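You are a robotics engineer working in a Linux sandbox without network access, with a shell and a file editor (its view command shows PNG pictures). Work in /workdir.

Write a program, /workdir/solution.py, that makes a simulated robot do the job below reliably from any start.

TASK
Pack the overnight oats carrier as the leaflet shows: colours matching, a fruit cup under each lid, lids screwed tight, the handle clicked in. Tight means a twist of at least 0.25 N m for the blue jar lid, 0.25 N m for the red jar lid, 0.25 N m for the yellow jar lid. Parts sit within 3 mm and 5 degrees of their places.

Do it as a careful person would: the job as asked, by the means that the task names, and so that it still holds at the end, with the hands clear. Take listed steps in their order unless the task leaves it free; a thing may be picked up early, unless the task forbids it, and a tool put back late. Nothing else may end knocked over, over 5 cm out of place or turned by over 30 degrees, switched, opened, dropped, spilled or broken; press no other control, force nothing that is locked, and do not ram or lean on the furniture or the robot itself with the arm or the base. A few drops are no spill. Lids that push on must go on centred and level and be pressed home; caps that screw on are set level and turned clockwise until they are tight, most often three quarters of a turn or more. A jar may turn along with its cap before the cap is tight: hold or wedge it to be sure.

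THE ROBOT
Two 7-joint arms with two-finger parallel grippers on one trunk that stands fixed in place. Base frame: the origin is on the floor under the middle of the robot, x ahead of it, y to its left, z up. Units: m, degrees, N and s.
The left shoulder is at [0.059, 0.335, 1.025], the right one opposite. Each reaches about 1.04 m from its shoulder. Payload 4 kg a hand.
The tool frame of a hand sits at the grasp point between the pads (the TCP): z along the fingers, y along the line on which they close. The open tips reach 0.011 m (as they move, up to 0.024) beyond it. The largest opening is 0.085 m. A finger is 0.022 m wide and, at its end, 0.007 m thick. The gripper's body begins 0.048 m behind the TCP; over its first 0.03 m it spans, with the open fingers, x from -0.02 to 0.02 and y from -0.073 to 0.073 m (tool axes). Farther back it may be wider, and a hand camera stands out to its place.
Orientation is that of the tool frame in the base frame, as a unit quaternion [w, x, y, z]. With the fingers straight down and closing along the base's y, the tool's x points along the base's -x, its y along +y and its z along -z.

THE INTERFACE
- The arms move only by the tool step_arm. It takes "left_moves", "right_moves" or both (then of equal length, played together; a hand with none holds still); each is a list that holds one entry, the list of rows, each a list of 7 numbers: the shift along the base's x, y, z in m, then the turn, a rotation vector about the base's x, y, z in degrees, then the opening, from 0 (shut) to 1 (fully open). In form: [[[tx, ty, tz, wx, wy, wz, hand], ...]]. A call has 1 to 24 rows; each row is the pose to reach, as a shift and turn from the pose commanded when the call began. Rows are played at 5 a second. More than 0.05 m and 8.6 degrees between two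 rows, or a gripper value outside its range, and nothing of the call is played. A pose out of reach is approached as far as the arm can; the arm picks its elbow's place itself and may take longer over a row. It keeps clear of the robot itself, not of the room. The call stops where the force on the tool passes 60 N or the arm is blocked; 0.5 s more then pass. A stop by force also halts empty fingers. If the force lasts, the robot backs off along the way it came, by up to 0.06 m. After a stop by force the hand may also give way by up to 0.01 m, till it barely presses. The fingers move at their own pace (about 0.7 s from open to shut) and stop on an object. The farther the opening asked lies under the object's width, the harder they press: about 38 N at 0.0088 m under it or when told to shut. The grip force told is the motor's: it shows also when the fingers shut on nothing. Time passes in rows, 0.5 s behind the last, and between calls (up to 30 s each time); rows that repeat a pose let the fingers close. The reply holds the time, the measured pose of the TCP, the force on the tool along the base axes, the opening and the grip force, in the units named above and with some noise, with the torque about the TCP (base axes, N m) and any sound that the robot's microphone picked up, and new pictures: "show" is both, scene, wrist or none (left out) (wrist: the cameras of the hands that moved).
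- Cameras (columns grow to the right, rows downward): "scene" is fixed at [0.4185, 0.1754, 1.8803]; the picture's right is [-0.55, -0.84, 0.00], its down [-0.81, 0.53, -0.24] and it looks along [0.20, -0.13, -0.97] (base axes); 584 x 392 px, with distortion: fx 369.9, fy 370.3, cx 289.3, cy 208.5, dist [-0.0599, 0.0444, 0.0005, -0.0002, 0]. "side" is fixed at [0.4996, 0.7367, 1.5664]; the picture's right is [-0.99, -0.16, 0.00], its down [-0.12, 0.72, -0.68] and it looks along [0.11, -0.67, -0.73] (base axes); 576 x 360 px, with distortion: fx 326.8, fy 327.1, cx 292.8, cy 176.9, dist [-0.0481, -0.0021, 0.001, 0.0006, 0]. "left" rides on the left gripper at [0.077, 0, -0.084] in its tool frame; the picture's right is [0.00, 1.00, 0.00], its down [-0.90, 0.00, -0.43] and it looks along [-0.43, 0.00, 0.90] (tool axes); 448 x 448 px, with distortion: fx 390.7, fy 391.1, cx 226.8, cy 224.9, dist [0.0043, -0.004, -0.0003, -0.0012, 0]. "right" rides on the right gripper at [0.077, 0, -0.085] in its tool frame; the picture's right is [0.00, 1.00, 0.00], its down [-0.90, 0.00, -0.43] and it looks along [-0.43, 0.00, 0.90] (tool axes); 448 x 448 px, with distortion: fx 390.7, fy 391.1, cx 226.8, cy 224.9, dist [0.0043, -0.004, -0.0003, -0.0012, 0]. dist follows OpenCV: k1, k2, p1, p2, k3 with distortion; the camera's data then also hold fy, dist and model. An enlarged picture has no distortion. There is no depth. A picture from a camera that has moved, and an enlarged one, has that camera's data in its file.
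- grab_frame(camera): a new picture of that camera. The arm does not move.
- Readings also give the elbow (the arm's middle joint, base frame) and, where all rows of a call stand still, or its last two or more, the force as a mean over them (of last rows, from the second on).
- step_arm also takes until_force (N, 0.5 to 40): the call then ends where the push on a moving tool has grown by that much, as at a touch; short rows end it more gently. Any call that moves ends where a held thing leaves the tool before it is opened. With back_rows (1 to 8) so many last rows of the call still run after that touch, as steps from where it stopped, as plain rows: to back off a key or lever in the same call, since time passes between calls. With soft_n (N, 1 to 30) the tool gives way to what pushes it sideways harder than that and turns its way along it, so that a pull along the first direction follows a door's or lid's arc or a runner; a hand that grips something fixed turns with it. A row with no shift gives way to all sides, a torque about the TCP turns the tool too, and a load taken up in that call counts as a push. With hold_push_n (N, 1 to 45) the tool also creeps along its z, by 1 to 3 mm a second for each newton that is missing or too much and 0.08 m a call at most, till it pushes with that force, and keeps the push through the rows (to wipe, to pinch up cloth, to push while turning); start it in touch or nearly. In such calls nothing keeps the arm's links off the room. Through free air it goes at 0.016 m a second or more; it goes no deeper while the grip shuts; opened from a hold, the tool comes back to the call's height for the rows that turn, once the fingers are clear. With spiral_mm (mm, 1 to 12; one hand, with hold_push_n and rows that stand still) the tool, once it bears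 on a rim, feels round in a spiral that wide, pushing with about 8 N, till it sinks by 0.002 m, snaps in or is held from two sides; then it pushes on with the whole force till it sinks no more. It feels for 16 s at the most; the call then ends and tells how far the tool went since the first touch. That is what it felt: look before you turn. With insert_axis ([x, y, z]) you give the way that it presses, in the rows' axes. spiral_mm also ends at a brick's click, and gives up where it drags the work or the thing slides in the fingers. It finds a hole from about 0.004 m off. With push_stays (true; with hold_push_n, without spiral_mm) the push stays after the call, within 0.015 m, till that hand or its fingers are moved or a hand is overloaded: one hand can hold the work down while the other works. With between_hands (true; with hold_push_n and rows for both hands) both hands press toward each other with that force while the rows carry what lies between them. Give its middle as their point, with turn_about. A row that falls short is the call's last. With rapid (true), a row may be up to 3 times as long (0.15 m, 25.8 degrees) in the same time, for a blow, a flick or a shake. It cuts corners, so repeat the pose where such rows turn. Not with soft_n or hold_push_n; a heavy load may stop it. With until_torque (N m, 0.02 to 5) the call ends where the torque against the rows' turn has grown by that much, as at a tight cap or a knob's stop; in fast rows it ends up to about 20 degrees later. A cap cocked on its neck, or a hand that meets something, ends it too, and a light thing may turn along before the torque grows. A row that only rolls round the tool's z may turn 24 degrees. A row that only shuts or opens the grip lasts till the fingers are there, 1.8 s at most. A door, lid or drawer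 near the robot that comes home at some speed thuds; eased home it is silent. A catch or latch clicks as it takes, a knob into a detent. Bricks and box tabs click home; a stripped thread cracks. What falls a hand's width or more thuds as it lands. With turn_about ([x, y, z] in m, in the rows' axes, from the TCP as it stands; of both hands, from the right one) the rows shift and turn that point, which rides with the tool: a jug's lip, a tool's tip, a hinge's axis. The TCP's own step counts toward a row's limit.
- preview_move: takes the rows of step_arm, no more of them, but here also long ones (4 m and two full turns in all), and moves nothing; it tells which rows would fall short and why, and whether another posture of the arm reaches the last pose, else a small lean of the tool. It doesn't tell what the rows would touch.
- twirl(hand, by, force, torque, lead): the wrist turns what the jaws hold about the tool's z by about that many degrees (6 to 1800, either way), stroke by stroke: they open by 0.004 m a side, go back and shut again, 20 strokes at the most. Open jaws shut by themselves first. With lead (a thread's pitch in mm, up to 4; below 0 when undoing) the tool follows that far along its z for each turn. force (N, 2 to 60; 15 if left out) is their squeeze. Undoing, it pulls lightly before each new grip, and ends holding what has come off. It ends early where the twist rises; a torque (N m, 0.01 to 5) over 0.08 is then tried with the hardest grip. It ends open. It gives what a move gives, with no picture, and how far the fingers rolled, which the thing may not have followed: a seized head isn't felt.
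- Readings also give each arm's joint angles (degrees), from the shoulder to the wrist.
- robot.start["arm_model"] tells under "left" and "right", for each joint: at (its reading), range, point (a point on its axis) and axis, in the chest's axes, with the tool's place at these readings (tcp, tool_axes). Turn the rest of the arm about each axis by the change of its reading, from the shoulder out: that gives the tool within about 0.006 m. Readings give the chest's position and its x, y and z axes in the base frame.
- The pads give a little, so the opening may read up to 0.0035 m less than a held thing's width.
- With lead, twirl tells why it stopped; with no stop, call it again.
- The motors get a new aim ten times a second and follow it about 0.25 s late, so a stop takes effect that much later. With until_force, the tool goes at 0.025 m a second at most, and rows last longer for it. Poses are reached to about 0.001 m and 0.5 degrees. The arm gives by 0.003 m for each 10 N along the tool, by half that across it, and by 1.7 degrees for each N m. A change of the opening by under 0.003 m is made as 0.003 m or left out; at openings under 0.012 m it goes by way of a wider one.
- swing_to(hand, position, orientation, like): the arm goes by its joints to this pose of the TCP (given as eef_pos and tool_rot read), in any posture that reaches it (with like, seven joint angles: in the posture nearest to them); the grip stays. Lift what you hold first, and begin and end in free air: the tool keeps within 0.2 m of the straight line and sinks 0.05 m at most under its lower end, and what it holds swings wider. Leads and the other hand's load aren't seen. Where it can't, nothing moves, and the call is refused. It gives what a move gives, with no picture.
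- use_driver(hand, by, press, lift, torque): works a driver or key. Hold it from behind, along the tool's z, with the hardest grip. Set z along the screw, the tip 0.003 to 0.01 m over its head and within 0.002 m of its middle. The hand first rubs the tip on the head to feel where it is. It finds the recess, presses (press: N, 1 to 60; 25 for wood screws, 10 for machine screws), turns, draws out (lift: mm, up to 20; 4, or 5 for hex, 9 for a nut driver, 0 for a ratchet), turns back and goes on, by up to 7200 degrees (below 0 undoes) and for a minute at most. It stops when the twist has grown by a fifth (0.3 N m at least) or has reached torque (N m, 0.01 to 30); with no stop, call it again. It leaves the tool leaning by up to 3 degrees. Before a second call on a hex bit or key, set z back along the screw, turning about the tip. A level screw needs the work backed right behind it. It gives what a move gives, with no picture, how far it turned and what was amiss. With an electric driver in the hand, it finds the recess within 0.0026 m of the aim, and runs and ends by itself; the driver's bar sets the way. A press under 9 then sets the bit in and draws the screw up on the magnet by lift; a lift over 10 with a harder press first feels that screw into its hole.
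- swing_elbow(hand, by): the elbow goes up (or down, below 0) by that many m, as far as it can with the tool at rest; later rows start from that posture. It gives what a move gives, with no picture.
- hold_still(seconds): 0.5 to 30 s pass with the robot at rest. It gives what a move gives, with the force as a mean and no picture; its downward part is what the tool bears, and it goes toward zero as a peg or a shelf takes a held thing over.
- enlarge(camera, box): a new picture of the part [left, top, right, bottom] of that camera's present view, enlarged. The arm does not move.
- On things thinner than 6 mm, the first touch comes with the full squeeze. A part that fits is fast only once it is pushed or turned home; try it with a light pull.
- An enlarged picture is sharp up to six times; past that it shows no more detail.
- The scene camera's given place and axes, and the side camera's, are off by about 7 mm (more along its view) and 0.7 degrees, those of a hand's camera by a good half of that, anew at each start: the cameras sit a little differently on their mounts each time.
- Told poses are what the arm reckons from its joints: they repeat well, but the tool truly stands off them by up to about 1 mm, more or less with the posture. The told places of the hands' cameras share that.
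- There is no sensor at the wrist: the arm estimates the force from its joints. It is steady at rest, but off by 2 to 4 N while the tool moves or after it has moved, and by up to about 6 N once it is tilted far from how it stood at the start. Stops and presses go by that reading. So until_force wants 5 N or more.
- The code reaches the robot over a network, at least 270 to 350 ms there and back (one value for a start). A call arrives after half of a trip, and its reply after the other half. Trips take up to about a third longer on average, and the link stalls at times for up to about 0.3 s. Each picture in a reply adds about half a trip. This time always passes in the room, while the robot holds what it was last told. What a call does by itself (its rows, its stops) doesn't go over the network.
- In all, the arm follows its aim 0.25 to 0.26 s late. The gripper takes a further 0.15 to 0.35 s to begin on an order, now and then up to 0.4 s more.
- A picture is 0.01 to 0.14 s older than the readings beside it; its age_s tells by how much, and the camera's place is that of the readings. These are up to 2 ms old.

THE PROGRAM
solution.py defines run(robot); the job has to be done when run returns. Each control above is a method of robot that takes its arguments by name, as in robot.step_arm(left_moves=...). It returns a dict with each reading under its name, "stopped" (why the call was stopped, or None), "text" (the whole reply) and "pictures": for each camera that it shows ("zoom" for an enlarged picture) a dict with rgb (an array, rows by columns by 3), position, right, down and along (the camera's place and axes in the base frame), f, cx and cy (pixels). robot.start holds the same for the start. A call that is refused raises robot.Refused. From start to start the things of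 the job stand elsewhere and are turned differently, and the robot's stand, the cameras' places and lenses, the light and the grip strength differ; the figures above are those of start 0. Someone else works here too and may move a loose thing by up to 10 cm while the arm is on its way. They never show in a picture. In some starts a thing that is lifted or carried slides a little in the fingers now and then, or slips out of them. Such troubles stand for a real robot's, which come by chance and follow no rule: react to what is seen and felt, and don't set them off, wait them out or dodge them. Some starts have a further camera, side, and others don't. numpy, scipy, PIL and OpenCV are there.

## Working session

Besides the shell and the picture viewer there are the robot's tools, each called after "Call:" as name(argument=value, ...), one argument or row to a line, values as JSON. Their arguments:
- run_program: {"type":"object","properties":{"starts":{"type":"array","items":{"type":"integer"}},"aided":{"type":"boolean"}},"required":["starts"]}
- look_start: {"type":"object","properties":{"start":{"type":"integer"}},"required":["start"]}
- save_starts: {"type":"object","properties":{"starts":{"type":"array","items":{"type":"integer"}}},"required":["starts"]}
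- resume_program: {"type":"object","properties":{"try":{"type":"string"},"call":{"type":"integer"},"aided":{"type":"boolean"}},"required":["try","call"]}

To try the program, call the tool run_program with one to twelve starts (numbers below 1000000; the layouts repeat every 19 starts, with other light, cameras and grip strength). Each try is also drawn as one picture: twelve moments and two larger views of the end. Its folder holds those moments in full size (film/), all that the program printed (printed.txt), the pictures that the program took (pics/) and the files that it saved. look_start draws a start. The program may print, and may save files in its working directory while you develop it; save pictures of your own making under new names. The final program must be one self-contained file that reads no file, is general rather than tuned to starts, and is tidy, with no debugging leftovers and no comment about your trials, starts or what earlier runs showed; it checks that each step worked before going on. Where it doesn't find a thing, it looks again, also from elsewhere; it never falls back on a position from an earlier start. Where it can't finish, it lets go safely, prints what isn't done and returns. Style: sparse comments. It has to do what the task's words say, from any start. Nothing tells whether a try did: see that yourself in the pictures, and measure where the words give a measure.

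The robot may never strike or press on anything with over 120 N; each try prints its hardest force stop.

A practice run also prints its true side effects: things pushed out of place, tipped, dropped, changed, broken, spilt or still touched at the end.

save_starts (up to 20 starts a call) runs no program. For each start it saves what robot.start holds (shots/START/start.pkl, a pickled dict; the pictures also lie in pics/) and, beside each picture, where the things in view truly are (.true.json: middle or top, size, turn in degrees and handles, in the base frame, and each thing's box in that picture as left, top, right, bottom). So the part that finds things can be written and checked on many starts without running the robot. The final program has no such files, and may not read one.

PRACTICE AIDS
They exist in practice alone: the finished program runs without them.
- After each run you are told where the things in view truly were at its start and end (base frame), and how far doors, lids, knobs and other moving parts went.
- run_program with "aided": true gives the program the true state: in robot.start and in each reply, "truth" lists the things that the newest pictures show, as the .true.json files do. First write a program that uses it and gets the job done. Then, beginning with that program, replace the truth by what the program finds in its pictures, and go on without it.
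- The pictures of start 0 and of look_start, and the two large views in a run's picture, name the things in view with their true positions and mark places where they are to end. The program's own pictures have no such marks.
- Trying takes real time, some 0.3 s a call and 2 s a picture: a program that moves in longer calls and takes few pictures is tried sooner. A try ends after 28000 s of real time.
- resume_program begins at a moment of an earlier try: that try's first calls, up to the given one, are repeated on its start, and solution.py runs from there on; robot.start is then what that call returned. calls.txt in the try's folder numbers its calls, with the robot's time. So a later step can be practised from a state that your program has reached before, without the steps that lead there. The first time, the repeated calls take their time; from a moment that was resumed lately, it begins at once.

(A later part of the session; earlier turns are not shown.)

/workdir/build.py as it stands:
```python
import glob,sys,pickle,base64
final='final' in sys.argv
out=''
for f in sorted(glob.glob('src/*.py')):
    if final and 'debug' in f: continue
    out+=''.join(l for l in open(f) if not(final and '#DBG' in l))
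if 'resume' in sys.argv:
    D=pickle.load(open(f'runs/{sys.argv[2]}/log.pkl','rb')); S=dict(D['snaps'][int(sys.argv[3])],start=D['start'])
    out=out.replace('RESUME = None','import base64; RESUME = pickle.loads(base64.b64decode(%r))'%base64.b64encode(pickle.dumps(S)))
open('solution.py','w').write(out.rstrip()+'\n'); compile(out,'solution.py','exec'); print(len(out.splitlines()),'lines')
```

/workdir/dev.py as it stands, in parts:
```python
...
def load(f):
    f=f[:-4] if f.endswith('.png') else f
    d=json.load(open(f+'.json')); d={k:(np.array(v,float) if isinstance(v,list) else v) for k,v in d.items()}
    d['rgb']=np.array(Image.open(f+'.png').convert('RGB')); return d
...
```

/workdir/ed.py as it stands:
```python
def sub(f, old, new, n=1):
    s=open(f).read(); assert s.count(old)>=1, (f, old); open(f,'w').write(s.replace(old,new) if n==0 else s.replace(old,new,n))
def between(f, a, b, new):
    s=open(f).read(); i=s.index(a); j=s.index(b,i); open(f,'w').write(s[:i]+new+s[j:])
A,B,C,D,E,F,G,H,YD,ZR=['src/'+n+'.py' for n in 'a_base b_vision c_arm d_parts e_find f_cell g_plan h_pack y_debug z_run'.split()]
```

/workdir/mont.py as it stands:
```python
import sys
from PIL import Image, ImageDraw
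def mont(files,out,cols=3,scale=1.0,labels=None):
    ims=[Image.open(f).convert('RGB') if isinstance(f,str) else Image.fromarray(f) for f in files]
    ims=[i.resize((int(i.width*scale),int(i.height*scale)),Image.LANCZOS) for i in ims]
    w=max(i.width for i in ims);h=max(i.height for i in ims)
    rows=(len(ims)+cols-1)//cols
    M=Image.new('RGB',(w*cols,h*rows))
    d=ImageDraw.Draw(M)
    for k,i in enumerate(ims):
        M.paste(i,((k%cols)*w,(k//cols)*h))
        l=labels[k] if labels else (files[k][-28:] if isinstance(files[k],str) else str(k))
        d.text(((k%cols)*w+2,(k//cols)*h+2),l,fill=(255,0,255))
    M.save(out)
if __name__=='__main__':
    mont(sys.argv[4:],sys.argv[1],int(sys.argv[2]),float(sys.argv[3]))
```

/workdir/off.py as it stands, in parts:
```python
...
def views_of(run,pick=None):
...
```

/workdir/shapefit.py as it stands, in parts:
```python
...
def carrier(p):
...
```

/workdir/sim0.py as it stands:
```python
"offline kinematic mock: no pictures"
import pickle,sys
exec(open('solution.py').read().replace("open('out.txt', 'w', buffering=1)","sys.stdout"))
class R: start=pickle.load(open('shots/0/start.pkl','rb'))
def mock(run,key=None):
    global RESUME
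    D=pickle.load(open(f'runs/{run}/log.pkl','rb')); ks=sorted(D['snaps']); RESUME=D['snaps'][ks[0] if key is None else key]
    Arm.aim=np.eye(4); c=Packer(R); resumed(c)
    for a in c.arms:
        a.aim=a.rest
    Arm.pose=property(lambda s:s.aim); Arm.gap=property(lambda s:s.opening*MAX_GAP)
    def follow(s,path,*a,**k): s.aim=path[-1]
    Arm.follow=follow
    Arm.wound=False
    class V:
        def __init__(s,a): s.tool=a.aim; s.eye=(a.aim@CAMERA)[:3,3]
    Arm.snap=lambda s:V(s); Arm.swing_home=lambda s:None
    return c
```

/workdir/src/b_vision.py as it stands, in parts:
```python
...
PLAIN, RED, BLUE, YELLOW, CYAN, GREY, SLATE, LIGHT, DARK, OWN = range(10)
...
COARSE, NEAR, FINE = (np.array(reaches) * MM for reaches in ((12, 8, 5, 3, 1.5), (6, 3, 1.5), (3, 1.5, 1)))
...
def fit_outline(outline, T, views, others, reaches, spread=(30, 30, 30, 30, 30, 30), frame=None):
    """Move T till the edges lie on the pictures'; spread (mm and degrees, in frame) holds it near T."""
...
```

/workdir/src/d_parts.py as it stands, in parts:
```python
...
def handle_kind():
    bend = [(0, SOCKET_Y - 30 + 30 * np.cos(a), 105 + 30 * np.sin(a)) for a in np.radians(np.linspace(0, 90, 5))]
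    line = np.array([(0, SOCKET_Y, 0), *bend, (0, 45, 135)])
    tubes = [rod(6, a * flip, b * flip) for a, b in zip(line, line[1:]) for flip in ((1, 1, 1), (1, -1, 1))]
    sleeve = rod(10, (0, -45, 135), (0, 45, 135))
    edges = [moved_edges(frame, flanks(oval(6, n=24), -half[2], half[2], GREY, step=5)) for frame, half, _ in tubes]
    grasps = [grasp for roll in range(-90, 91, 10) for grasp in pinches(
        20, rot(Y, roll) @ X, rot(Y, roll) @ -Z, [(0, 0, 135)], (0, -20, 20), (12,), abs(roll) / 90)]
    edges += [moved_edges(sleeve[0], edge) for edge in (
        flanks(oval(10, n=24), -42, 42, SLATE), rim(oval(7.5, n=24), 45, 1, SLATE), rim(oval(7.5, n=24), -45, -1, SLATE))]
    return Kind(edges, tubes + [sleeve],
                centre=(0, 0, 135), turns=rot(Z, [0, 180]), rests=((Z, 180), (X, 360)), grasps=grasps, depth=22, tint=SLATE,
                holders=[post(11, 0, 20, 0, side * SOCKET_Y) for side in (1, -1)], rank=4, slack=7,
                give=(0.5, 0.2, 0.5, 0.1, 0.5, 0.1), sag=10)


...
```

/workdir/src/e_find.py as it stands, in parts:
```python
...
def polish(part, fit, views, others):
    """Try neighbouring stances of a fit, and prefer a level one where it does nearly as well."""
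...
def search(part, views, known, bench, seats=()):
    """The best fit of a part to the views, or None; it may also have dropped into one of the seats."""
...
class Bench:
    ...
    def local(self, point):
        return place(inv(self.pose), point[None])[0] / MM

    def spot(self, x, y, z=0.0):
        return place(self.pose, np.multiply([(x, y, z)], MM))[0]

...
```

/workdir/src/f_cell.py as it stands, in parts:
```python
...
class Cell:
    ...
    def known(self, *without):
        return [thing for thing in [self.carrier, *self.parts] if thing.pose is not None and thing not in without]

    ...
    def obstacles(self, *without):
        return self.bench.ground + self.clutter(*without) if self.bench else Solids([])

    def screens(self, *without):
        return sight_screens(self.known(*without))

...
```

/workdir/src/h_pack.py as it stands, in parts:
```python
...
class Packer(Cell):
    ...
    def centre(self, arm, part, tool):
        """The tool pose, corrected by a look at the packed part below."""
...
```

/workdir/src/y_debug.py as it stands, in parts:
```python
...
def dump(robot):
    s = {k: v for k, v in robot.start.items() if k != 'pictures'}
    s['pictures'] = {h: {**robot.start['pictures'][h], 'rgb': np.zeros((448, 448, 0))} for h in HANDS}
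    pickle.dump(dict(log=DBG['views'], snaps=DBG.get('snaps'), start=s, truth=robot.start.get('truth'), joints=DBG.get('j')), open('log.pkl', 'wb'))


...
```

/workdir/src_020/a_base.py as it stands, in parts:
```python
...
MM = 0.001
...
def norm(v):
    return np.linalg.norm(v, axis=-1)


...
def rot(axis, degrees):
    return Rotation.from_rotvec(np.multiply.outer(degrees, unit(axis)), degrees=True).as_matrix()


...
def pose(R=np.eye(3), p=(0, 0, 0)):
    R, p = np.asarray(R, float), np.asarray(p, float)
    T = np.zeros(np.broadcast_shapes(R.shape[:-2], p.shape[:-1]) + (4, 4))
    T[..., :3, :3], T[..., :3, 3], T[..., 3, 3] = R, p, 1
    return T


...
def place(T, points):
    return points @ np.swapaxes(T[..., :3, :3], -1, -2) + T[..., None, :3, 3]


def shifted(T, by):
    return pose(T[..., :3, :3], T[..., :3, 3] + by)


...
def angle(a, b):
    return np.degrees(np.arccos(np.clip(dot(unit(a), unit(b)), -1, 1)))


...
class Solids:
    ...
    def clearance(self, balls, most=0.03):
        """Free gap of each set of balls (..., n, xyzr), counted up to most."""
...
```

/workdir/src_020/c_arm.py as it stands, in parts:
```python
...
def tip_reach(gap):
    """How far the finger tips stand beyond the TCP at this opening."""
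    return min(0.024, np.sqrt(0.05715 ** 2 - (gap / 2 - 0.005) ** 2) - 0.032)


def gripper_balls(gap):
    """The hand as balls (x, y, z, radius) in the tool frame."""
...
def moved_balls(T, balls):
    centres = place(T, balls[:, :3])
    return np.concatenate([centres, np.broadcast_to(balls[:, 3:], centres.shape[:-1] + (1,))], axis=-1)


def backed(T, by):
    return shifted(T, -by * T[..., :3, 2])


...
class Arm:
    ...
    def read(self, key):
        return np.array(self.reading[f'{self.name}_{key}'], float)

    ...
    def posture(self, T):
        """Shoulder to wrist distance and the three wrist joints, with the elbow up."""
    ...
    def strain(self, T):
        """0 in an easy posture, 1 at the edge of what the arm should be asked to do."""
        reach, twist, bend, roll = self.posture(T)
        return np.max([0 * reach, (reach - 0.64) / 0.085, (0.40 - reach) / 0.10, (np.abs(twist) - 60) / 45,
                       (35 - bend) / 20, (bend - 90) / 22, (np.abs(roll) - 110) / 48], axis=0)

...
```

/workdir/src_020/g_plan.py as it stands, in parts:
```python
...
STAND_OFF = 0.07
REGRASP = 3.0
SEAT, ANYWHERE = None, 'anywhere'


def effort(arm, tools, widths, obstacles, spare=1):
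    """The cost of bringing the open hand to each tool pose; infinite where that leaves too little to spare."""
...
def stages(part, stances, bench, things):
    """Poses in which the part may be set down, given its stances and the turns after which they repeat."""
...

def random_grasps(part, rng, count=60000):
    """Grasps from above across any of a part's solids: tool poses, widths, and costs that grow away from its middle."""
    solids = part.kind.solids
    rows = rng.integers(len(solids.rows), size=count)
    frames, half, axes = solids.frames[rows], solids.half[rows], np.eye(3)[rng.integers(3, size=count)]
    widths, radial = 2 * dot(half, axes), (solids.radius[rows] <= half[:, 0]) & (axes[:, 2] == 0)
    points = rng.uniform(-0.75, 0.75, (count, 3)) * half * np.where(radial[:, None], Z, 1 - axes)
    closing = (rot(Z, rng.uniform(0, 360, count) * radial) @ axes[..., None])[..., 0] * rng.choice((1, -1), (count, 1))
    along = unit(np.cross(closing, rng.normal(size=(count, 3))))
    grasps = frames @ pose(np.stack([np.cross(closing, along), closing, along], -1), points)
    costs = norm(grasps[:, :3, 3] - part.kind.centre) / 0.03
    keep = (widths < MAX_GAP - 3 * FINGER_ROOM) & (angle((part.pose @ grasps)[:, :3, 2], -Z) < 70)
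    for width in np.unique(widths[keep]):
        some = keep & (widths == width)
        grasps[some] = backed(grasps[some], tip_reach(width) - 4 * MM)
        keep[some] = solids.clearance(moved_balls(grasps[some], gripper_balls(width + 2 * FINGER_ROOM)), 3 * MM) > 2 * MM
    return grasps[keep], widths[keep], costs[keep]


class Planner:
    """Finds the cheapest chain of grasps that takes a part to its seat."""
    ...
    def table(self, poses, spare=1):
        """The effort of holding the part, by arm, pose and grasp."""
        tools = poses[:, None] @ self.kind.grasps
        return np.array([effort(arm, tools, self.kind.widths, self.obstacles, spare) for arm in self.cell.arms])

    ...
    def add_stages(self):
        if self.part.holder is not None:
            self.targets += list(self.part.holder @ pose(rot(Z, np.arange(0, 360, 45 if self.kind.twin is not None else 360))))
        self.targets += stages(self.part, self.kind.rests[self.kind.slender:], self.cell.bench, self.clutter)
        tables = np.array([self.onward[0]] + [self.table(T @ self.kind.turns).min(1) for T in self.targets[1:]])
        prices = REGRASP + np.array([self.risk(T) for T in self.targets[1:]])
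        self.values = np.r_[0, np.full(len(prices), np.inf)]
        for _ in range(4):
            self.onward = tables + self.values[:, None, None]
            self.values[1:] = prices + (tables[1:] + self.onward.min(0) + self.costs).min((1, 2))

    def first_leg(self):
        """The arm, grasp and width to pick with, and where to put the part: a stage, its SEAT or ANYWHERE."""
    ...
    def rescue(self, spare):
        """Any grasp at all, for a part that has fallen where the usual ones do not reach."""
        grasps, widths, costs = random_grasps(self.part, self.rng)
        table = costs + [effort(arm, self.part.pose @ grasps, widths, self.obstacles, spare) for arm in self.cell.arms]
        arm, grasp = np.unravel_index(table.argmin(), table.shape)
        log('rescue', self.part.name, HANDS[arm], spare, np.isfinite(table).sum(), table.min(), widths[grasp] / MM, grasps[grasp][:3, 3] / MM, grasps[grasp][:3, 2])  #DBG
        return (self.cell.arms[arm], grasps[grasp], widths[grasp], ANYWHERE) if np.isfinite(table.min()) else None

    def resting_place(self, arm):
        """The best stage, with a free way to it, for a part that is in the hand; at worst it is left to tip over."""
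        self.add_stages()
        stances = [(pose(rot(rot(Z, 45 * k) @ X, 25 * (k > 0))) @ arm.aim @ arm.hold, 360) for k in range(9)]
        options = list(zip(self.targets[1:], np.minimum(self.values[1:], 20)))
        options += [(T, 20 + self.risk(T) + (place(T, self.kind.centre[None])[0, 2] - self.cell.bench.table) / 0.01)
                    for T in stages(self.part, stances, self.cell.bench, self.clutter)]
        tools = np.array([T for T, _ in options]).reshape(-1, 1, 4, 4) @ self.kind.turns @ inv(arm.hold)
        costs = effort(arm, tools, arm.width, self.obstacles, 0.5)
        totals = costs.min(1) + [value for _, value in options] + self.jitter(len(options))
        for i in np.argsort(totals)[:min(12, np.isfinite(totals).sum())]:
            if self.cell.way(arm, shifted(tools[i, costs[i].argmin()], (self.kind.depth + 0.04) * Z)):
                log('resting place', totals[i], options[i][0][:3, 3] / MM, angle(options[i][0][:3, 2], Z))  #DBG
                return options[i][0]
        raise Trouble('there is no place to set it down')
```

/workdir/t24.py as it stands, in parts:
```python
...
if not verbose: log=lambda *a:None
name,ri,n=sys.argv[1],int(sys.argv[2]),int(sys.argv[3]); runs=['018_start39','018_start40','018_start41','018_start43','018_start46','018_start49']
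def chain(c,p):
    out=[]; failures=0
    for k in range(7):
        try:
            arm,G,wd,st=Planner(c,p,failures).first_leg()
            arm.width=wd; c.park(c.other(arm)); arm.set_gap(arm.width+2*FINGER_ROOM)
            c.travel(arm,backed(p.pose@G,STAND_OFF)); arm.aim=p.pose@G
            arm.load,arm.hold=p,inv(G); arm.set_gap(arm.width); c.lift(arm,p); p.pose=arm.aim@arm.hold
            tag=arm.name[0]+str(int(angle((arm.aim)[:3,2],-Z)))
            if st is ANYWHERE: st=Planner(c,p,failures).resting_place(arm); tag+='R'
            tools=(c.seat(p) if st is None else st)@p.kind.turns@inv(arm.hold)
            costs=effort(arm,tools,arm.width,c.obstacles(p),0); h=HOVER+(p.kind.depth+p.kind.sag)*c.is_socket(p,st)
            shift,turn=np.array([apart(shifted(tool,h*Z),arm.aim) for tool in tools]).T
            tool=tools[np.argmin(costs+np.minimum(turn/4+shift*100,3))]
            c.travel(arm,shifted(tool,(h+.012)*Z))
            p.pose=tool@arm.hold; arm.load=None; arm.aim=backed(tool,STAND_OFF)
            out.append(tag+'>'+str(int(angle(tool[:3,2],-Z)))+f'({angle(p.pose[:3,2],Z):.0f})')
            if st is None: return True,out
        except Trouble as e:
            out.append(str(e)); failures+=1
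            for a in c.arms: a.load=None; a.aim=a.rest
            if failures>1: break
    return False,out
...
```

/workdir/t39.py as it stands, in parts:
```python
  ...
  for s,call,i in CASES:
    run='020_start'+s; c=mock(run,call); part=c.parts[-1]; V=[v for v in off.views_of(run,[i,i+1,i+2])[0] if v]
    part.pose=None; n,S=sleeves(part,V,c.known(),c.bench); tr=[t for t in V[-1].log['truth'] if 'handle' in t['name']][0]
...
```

View /workdir/v/a.png

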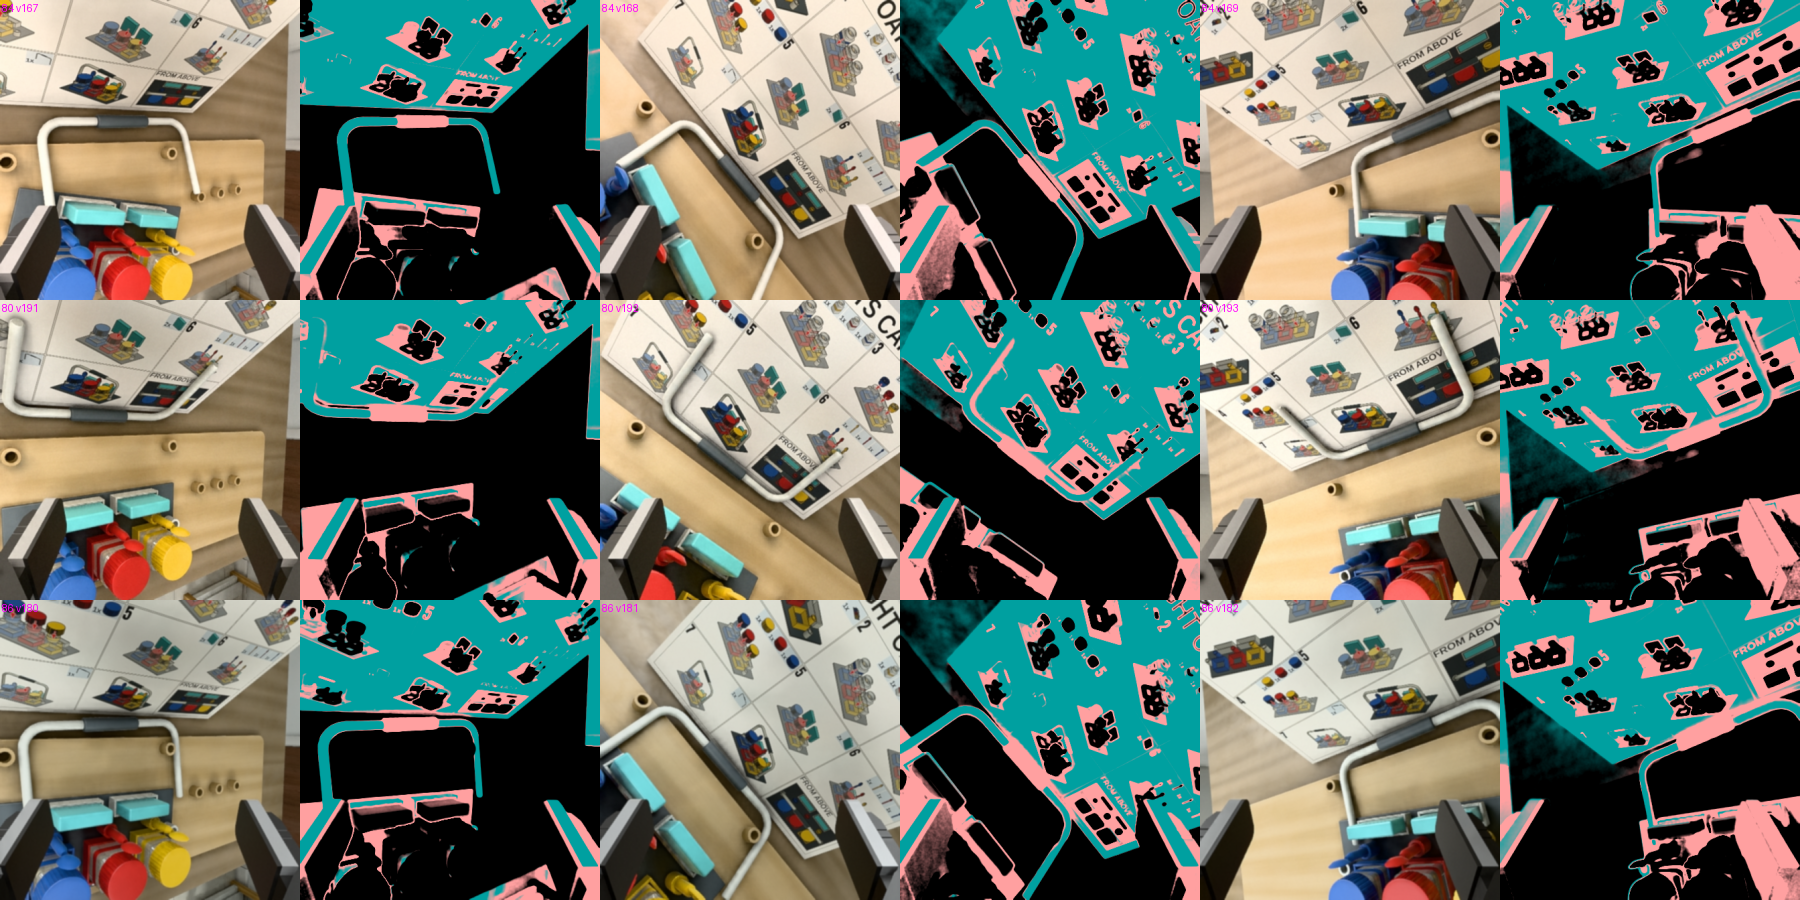

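```bash
cd /workdir && cat > t40.py <<'E'
exec(open('sim0.py').read())
import off,time,glob,re
log=lambda *a:None
def job(f):
    run=f.split('/')[1]; D=pickle.load(open(f'runs/{run}/log.pkl','rb'))
    if not D['snaps']: return ''
    c=mock(run); h=c.parts[-1]; first=min(D['snaps']); idx=[i for i,l in enumerate(D['log']) if l['call']<=first][:20]
    hv=[i for i,l in enumerate(D['log']) if any(n=='handle' for w,n,T in l['fits'])]
    VV=off.views_of(run,idx+hv+[i-1 for i in hv])[0]; V=[VV[i] for i in idx]; old=h.pose; h.pose=None; t=time.time()
    fit=search(h,V,c.known(),c.bench,[c.carrier.pose@h.seat]); h.pose=old
    s=f'{run} t {time.time()-t:.0f} '+(f'{fit.share:.2f} w{fit.witnesses} d {norm(fit.pose[:3,3]-old[:3,3])/MM:.1f} tilt {angle(fit.pose[:3,2],Z):.1f}' if fit else 'NONE')
    ks=[k for k in D['snaps']]; c=mock(run,max(ks)); h=c.parts[-1]; rng=np.random.default_rng(0)
    for i in hv[:7]:
        v=VV[i]
        for w,n,T in v.log['fits']:
            if n!='handle' or w=='slid': continue
            tips=v.tool@pose(p=(0,0,tip_reach(v.gap)-.008))
            if w=='hold': f=fit_outline(h,T,[v],c.screens(h),FINE,h.kind.give,tips)
            elif w=='inspect': f=polish(h,fit_outline(h.standing,T,[VV[i-1],v],c.screens(h),NEAR,(6,6,6,10,10,10)),[VV[i-1],v],c.screens(h))
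            elif w=='pick': f=fit_outline(h.standing,T,[v],c.screens(h),FINE,(1, 1, 0.6, 0.7, 0.7, 1))
            else: f=fit_outline(h.standing,T,[v],c.screens(h),FINE,(1, 1, 2, 0.7, 0.7, 1.5))
            feet=np.array([[0,.124,0],[0,-.124,0]]); d=norm(place(f.pose,feet)-place(T,feet)).max()/MM
            s+=f' | {w[:4]} {f.share:.2f} {d:.1f}'
    return s
from multiprocessing import Pool
for s in Pool(8).imap(job,sorted(glob.glob('runs/01[78]_*/out.txt'))): print(s,flush=True)
E
nproc; time python3 t40.py
```

```text
2
017_start0 t 39 0.88 w15 d 0.2 tilt 0.0 | insp 0.97 0.3 | pick 0.87 0.2 | hold 0.85 1.7 | hold 0.89 2.1 | veri 0.95 1.3 | over 0.96 2.0 | veri 0.95 1.1
017_start13 t 40 0.95 w15 d 0.2 tilt 0.0 | insp 0.95 0.1 | pick 0.94 0.1 | hold 0.91 2.2 | hold 0.92 2.3 | hold 0.91 1.4 | hold 0.82 0.9 | hold 0.91 2.2
017_start23 t 45 0.92 w15 d 0.5 tilt 0.0 | insp 0.96 0.1 | pick 0.94 0.9 | hold 0.90 0.4 | hold 0.89 0.4 | hold 0.91 0.5 | hold 0.92 0.3 | veri 0.95 1.4
017_start26 t 22 0.94 w14 d 0.9 tilt 0.0 | insp 0.96 0.1 | pick 0.94 1.0 | hold 0.91 0.5 | hold 0.93 0.3 | veri 0.94 1.2 | over 0.96 0.9 | veri 0.95 0.6
017_start28 t 34 0.89 w15 d 0.0 tilt 0.0 | insp 0.94 0.6 | pick 0.91 0.7 | hold 0.86 0.6 | hold 0.86 0.3 | hold 0.84 0.3 | hold 0.87 0.3 | hold 0.87 0.3
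017_start29 t 44 0.89 w16 d 0.1 tilt 0.0 | insp 0.87 1.4 | pick 0.90 0.9 | hold 0.89 0.8 | hold 0.89 0.2 | veri 0.93 0.8 | over 0.97 1.3 | veri 0.91 0.9
017_start3 t 24 0.89 w17 d 0.2 tilt 0.0
017_start33 t 50 0.88 w15 d 0.6 tilt 0.0 | insp 0.96 0.4 | pick 0.92 0.4 | hold 0.94 0.6 | hold 0.90 0.7 | veri 0.93 1.3 | over 0.95 1.1 | veri 0.95 0.6
017_start35 t 42 0.78 w12 d 3.7 tilt 0.0 | insp 0.93 0.2 | pick 0.93 0.4 | hold 0.88 1.8 | hold 0.90 1.4 | hold 0.90 1.4 | hold 0.88 0.5 | veri 0.91 1.5
017_start6 t 45 0.94 w16 d 0.2 tilt 0.0 | insp 0.97 0.1 | pick 0.94 0.5 | hold 0.91 0.8 | hold 0.91 0.9 | hold 0.84 0.2 | hold 0.89 1.2 | veri 0.95 0.8
018_start39 t 41 0.87 w15 d 0.3 tilt 0.0 | insp 0.97 0.2 | pick 0.96 0.6 | hold 0.84 2.1 | hold 0.84 1.4 | veri 0.93 0.7 | over 0.95 0.2 | veri 0.92 0.8
018_start40 t 44 0.94 w16 d 0.3 tilt 0.0 | insp 0.97 0.2 | pick 0.92 0.7 | hold 0.89 0.3 | hold 0.86 0.3 | veri 0.92 0.9 | over 0.94 0.4 | veri 0.95 0.8
018_start41 t 38 0.92 w17 d 0.1 tilt 0.0 | insp 0.95 0.1 | pick 0.96 0.3 | hold 0.88 0.4 | hold 0.93 0.5 | veri 0.94 1.1 | over 0.95 0.5 | veri 0.91 1.7
018_start43 t 38 0.82 w15 d 0.5 tilt 0.0 | insp 0.95 0.4 | pick 0.87 1.3 | hold 0.87 0.5 | hold 0.86 0.4 | veri 0.92 1.4 | over 0.94 1.0 | veri 0.93 0.8
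018_start45 t 38 0.94 w17 d 0.8 tilt 0.0
018_start46 t 41 0.94 w16 d 0.4 tilt 0.0 | insp 0.96 0.1 | pick 0.96 0.2 | hold 0.90 0.5 | hold 0.88 0.2 | veri 0.95 0.4 | over 0.95 1.0 | veri 0.92 0.6
018_start47 t 39 0.89 w15 d 0.2 tilt 0.0
018_start49 t 31 0.90 w14 d 0.4 tilt 0.0 | insp 0.95 0.3 | pick 0.94 1.4 | hold 0.81 1.1 | hold 0.86 0.5 | veri 0.83 0.3 | over 0.96 1.0 | veri 0.94 0.2
018_start50 t 31 0.83 w15 d 0.6 tilt 0.0 | insp 0.97 0.1 | pick 0.95 0.5 | hold 0.93 1.2 | hold 0.88 0.8 | veri 0.93 1.2 | over 0.96 0.4 | veri 0.96 0.8
018_start53 t 30 0.90 w15 d 2.5 tilt 0.2 | insp 0.97 0.1 | pick 0.95 0.6 | hold 0.82 0.9 | hold 0.89 0.2 | veri 0.92 0.9 | over 0.95 0.4 | veri 0.97 0.5
018_start55 t 25 0.94 w16 d 0.3 tilt 0.0
018_start56 t 25 0.83 w15 d 1.7 tilt 0.0 | insp 0.95 0.3 | pick 0.94 0.4 | hold 0.87 1.3 | hold 0.89 1.0 | veri 0.89 0.6 | over 0.94 0.7 | veri 0.93 0.9
real	2m14.812s
user	4m20.535s
sys	0m4.680s
```

```bash
cd /workdir && python3 - <<'E'
from ed import *
sub(G,"def random_grasps",'''def handle_stages(part, bench, things):
    """The handle lies flat beside the carrier; with its bar over the board's edge it can be taken from behind."""
    for y, (x, yaw) in itertools.product((295, -295), ((-135, 0), (60, 180))):
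        T = pose(bench.pose[:3, :3] @ rot(Z, yaw) @ rot(Y, -90), bench.spot(x, y, 9)) @ pose(p=-part.kind.centre)
        if things.clearance(moved_balls(T, part.kind.balls)) > 0.008:
            yield T


def random_grasps''')
sub(G,"""        self.targets += stages(self.part, self.kind.rests[self.kind.slender:], self.cell.bench, self.clutter)
""","""        if self.part.tint == SLATE:
            self.targets += handle_stages(self.part, self.cell.bench, self.clutter)
        else:
            self.targets += stages(self.part, self.kind.rests[self.kind.slender:], self.cell.bench, self.clutter)
""")
sub(G,"""        options = list(zip(self.targets[1:], np.minimum(self.values[1:], 20)))
""","""        options = [(shifted(T, drop * MM * Z), min(value, 20) + drop / 2)
                   for T, value in zip(self.targets[1:], self.values[1:]) for drop in (0, 5, 10)]
""")
sub(D,"[(0, 0, 135)], (0, -20, 20), (12,), abs(roll) / 90)]","[(0, 0, 135)], (0, -20, 20), (12, 4), abs(roll) / 90)]")
E
python3 build.py; cat > t41.py <<'E'
src=open('t24.py').read(); sys_argv=__import__('sys').argv
exec(src[:src.index('name,ri,n=')]); exec(src[src.index('def chain'):src.index('good=0')])
import off
CASES=(('76',526,167),('77',612,195),('80',594,191),('84',519,167),('86',569,180),('90',592,188),('91',445,139),('93',503,157))
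try: P=pickle.load(open('fallen.pkl','rb'))
except: P={}
for s,call,i in CASES:
    run='020_start'+s; c=mock(run,call); part=c.parts[-1]
    if s not in P:
        V=[v for v in off.views_of(run,[i,i+1,i+2])[0] if v]; part.pose=None; P[s]=search(part,V,c.known(),c.bench,[]).pose; pickle.dump(P,open('fallen.pkl','wb'))
    part.pose=P[s]; t=time.time(); print(s,round(angle(part.pose[:3,2],Z)),chain(c,part),round(time.time()-t),flush=True)
E
python3 t41.py
```

```text
2052 linesTraceback (most recent call last):
  File "<string>", line 588, in call
AttributeError: type object 'R' has no attribute 'step_arm'

During handling of the above exception, another exception occurred:

Traceback (most recent call last):
  File "/workdir/t41.py", line 11, in <module>
    part.pose=P[s]; t=time.time(); print(s,round(angle(part.pose[:3,2],Z)),chain(c,part),round(time.time()-t),flush=True)
                                                                           ~~~~~^^^^^^^^
  File "<string>", line 15, in chain
  File "<string>", line 1234, in travel
  File "<string>", line 2022, in induce
  File "<string>", line 652, in grip
  File "<string>", line 614, in play
  File "<string>", line 589, in call
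AttributeError: type object 'R' has no attribute 'Refused'
```

```bash
cd /workdir && sed -i "s/^class R: start/DROP=None\nclass R: start/" sim0.py && python3 t41.py
```

```text
76 149 (False, ['r30R>53(171)', 'l12R>12(171)', 'l12R>12(171)', 'l12R>12(171)', 'l12R>12(171)', 'l12R>12(171)', 'l12R>12(171)']) 24
77 108 (True, ['r24R>43(90)', 'l0>0(90)', 'there is no free way', 'r40>49(0)']) 32
80 148 (False, ['r28R>29(90)', 'there is no free way', 'there is no free way']) 33
84 106 (False, ['there is no place to set it down', 'l40R>16(131)', 'l12R>12(131)', 'l12R>12(131)', 'l12R>12(131)', 'l12R>12(131)', 'l12R>12(131)']) 24
86 94 (True, ['l20R>24(90)', 'l35>61(0)']) 31
90 102 (True, ['r32R>40(90)', 'r0>0(90)', 'l52>43(0)']) 29
91 136 (True, ['l17R>30(90)', 'r52>43(0)']) 25
93 102 (True, ['r28R>40(90)', 'l0>0(90)', 'r60>29(0)']) 32
```

```bash
cd /workdir && cat > t42.py <<'E'
exec(open('sim0.py').read())
P=pickle.load(open('fallen.pkl','rb'))
for s,call in (('76',526),('80',594),('84',519),('77',612)):
    c=mock('020_start'+s,call); p=c.parts[-1]; p.pose=P[s]; pl=Planner(c,p,0)
    arm,G,wd,st=pl.first_leg(); print(s,'grasp z in handle',G[:3,2],'y',G[:3,1],'world z',(p.pose@G)[:3,2])
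    print('  stages',[(c.bench.local(place(T,p.kind.centre[None])[0]).round(),round(v,1)) for T,v in zip(pl.targets[1:],pl.values[1:]) if T[2,2]<.5])
    for T in pl.targets[1:]:
        if T[2,2]>.5: continue
        for tool in T@p.kind.turns@G:
            if tool[2,2]<0:
                print('   ',c.bench.local(tool[:3,3]).round(),tool[:3,2],'strain',arm.strain(tool).round(2),arm.strain(backed(tool,.07)).round(2),np.array(arm.posture(tool)),'room',[round(float(pl.obstacles.clearance(moved_balls(shifted(tool,d*MM*Z),gripper_balls(wd+.007))))/MM,1) for d in (0,5,10,20)])
E
python3 t42.py | grep -v "plan handle"
```

```text
[526 0s 3] rescue handle right 0.5 108 4.49 12.0 [-14.63 129.75 103.38] [ 0.73 -0.38  0.56]
76 grasp z in handle [ 0.73 -0.38  0.56] y [0.34 0.92 0.18] world z [ 0.42  0.29 -0.86]
  stages [(array([-135.,  295.,    9.]), np.float64(7.5)), (array([ 60., 295.,   9.]), np.float64(13.3)), (array([-135., -295.,    9.]), np.float64(7.7)), (array([  60., -295.,    9.]), np.float64(13.3))]
    [-103.  165.   24.] [-0.56  0.38 -0.73] strain 1.68 1.98 [  0.78  38.29 109.35 -35.17] room [-27.7, -32.6, -33.4, -23.4]
    [ 28. 425.  24.] [ 0.56 -0.38 -0.73] strain 3.78 3.83 [  0.96 -42.92  91.38 116.78] room [-4.1, 0.9, 5.9, 15.9]
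    [-103. -425.   24.] [-0.56  0.38 -0.73] strain 1.81 1.99 [  0.76  12.39 129.89  11.77] room [-4.1, 0.9, 5.9, 15.9]
    [  28. -165.   24.] [ 0.56 -0.38 -0.73] strain 0.3 0.19 [  0.55 -73.48  37.89  89.31] room [-13.9, -14.0, -14.2, -14.2]
[594 0s 5] rescue handle right 0.5 11 4.53 12.0 [-17.36  69.24 125.13] [ 0.87 -0.05  0.49]
80 grasp z in handle [ 0.87 -0.05  0.49] y [-0.49  0.    0.87] world z [ 0.47  0.04 -0.88]
  stages [(array([-135.,  295.,    9.]), np.float64(7.7)), (array([ 60., 295.,   9.]), np.float64(13.4)), (array([-135., -295.,    9.]), np.float64(7.6)), (array([  60., -295.,    9.]), np.float64(13.3))]
    [-125.  226.   26.] [-0.49  0.05 -0.87] strain 2.94 3.26 [   0.89   23.14  110.95 -136.83] room [0.6, 4.1, 8.6, 18.3]
    [ 50. 364.  26.] [ 0.49 -0.05 -0.87] strain 3.43 3.28 [  0.93 -26.42  77.43  31.83] room [-2.0, 3.0, 8.0, 18.0]
    [-125. -364.   26.] [-0.49  0.05 -0.87] strain 0.33 0.83 [  0.67   3.05  92.92 -90.  ] room [0.6, 4.1, 8.6, 18.3]
    [  50. -226.   26.] [ 0.49 -0.05 -0.87] strain 0.71 0.56 [  0.56 -34.31  20.89  41.95] room [-2.0, 3.0, 8.0, 18.0]
[519 0s 8] rescue handle right 0.5 210 4.76 12.0 [ -14.15 -128.    101.46] [0.71 0.29 0.64]
84 grasp z in handle [0.71 0.29 0.64] y [ 0.22 -0.96  0.19] world z [ 0.41  0.31 -0.86]
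  stages [(array([-135.,  295.,    9.]), np.float64(11.8)), (array([ 60., 295.,   9.]), np.float64(17.5)), (array([  60., -295.,    9.]), np.float64(inf))]
    [-101.  423.   23.] [-0.64 -0.29 -0.71] strain 6.57 7.09 [  1.2   24.37 127.52 125.93] room [-3.1, 1.9, 6.9, 16.9]
    [ 26. 167.  23.] [ 0.64  0.29 -0.71] strain 0.59 0.59 [  0.69 -38.07  26.55 -70.05] room [-15.3, -15.3, -15.3, -15.3]
    [  26. -423.   23.] [ 0.64  0.29 -0.71] strain 1.29 1.17 [  0.47 118.09  26.98 128.48] room [-3.1, 1.9, 6.9, 16.9]
[612 0s 10] rescue handle right 0.5 173 3.74 12.0 [ 14.56  63.11 121.31] [-0.73 -0.04  0.68]
77 grasp z in handle [-0.73 -0.04  0.68] y [0.69 0.   0.73] world z [ 0.42  0.02 -0.91]
  stages [(array([-135.,  295.,    9.]), np.float64(7.5)), (array([ 60., 295.,   9.]), np.float64(13.3)), (array([-135., -295.,    9.]), np.float64(7.7)), (array([  60., -295.,    9.]), np.float64(13.4))]
    [-121.  358.   24.] [-0.68 -0.04 -0.73] strain 3.98 4.42 [   0.98   30.04  121.26 -139.08] room [-2.6, 2.4, 7.4, 16.6]
    [ 46. 232.  24.] [ 0.68  0.04 -0.73] strain 0.59 0.2 [  0.69 -46.63  40.51  14.3 ] room [-4.3, 0.7, 5.7, 15.7]
    [-121. -232.   24.] [-0.68 -0.04 -0.73] strain 1.68 2.06 [  0.73   1.4  126.98 -94.24] room [-2.6, 2.4, 7.4, 16.6]
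    [  46. -358.   24.] [ 0.68  0.04 -0.73] strain 1.92 1.86 [   0.48  146.6    17.11 -114.4 ] room [-4.3, 0.7, 5.7, 15.7]
```

```bash
cd /workdir && python3 - <<'E'
from ed import *
between(G,"    for y, (x, yaw) in itertools.product((295","        if things.clearance(moved_balls(T, part.kind.balls)) > 0.008","""    for side, (x, y, yaw) in itertools.product((1, -1), ((-135, 295, 0), (80, 295, 180), (0, 230, 90), (0, 340, -90))):
        T = pose(bench.pose[:3, :3] @ rot(Z, side * yaw) @ rot(Y, -90), bench.spot(x, side * y, 9)) @ pose(p=-part.kind.centre)
""")
sub(G,"""        arm, grasp = np.unravel_index(table.argmin(), table.shape)
        log('rescue'""","""        if np.isinf(table.min(initial=np.inf)):
            return None
        resting = shifted(np.array(self.targets[1:]).reshape(-1, 1, 1, 4, 4), DROPS[-1] * Z) @ self.kind.turns[::5 if self.kind.round else 1, None]
        for arm, row in zip(self.cell.arms, table):
            best = np.argsort(row)[:min(100, np.isfinite(row).sum())]
            onward = effort(arm, resting @ grasps[best], widths[best], self.obstacles, 0.5) + self.values[1:, None, None]
            row[best] += onward.min((0, 1), initial=20) - 20
        arm, grasp = np.unravel_index(table.argmin(), table.shape)
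        log('rescue'""")
sub(G,"""        return (self.cell.arms[arm], grasps[grasp], widths[grasp], ANYWHERE) if np.isfinite(table.min()) else None""","""        return self.cell.arms[arm], grasps[grasp], widths[grasp], ANYWHERE""")
sub(G,"""        options = [(shifted(T, drop * MM * Z), min(value, 20) + drop / 2)
                   for T, value in zip(self.targets[1:], self.values[1:]) for drop in (0, 5, 10)]""","""        options = [(shifted(T, drop * Z), min(value, 20) + drop / (2 * MM))
                   for T, value in zip(self.targets[1:], self.values[1:]) for drop in DROPS]""")
sub(G,"REGRASP = 3.0\n","REGRASP = 3.0\nDROPS = (0, 5 * MM, 10 * MM)\n")
E
python3 build.py;  python3 t41.py
```

```text
2060 lines
76 149 (True, ['r43R>18(90)', 'l52>43(0)']) 24
77 108 (True, ['r24R>43(90)', 'r40>49(0)']) 19
80 148 (False, ['r31R>26(90)', 'there is no free way', 'there is no free way']) 32
84 106 (True, ['l3R>19(90)', 'l0>0(90)', 'l35>61(0)', 'l27>27(0)']) 22
86 94 (True, ['l17R>21(90)', 'l35>61(0)']) 24
90 102 (True, ['r43R>45(90)', 'l52>43(0)']) 15
91 136 (True, ['l25R>30(90)', 'r52>43(0)']) 25
93 102 (True, ['l29R>41(90)', 'l39>49(0)']) 22
```

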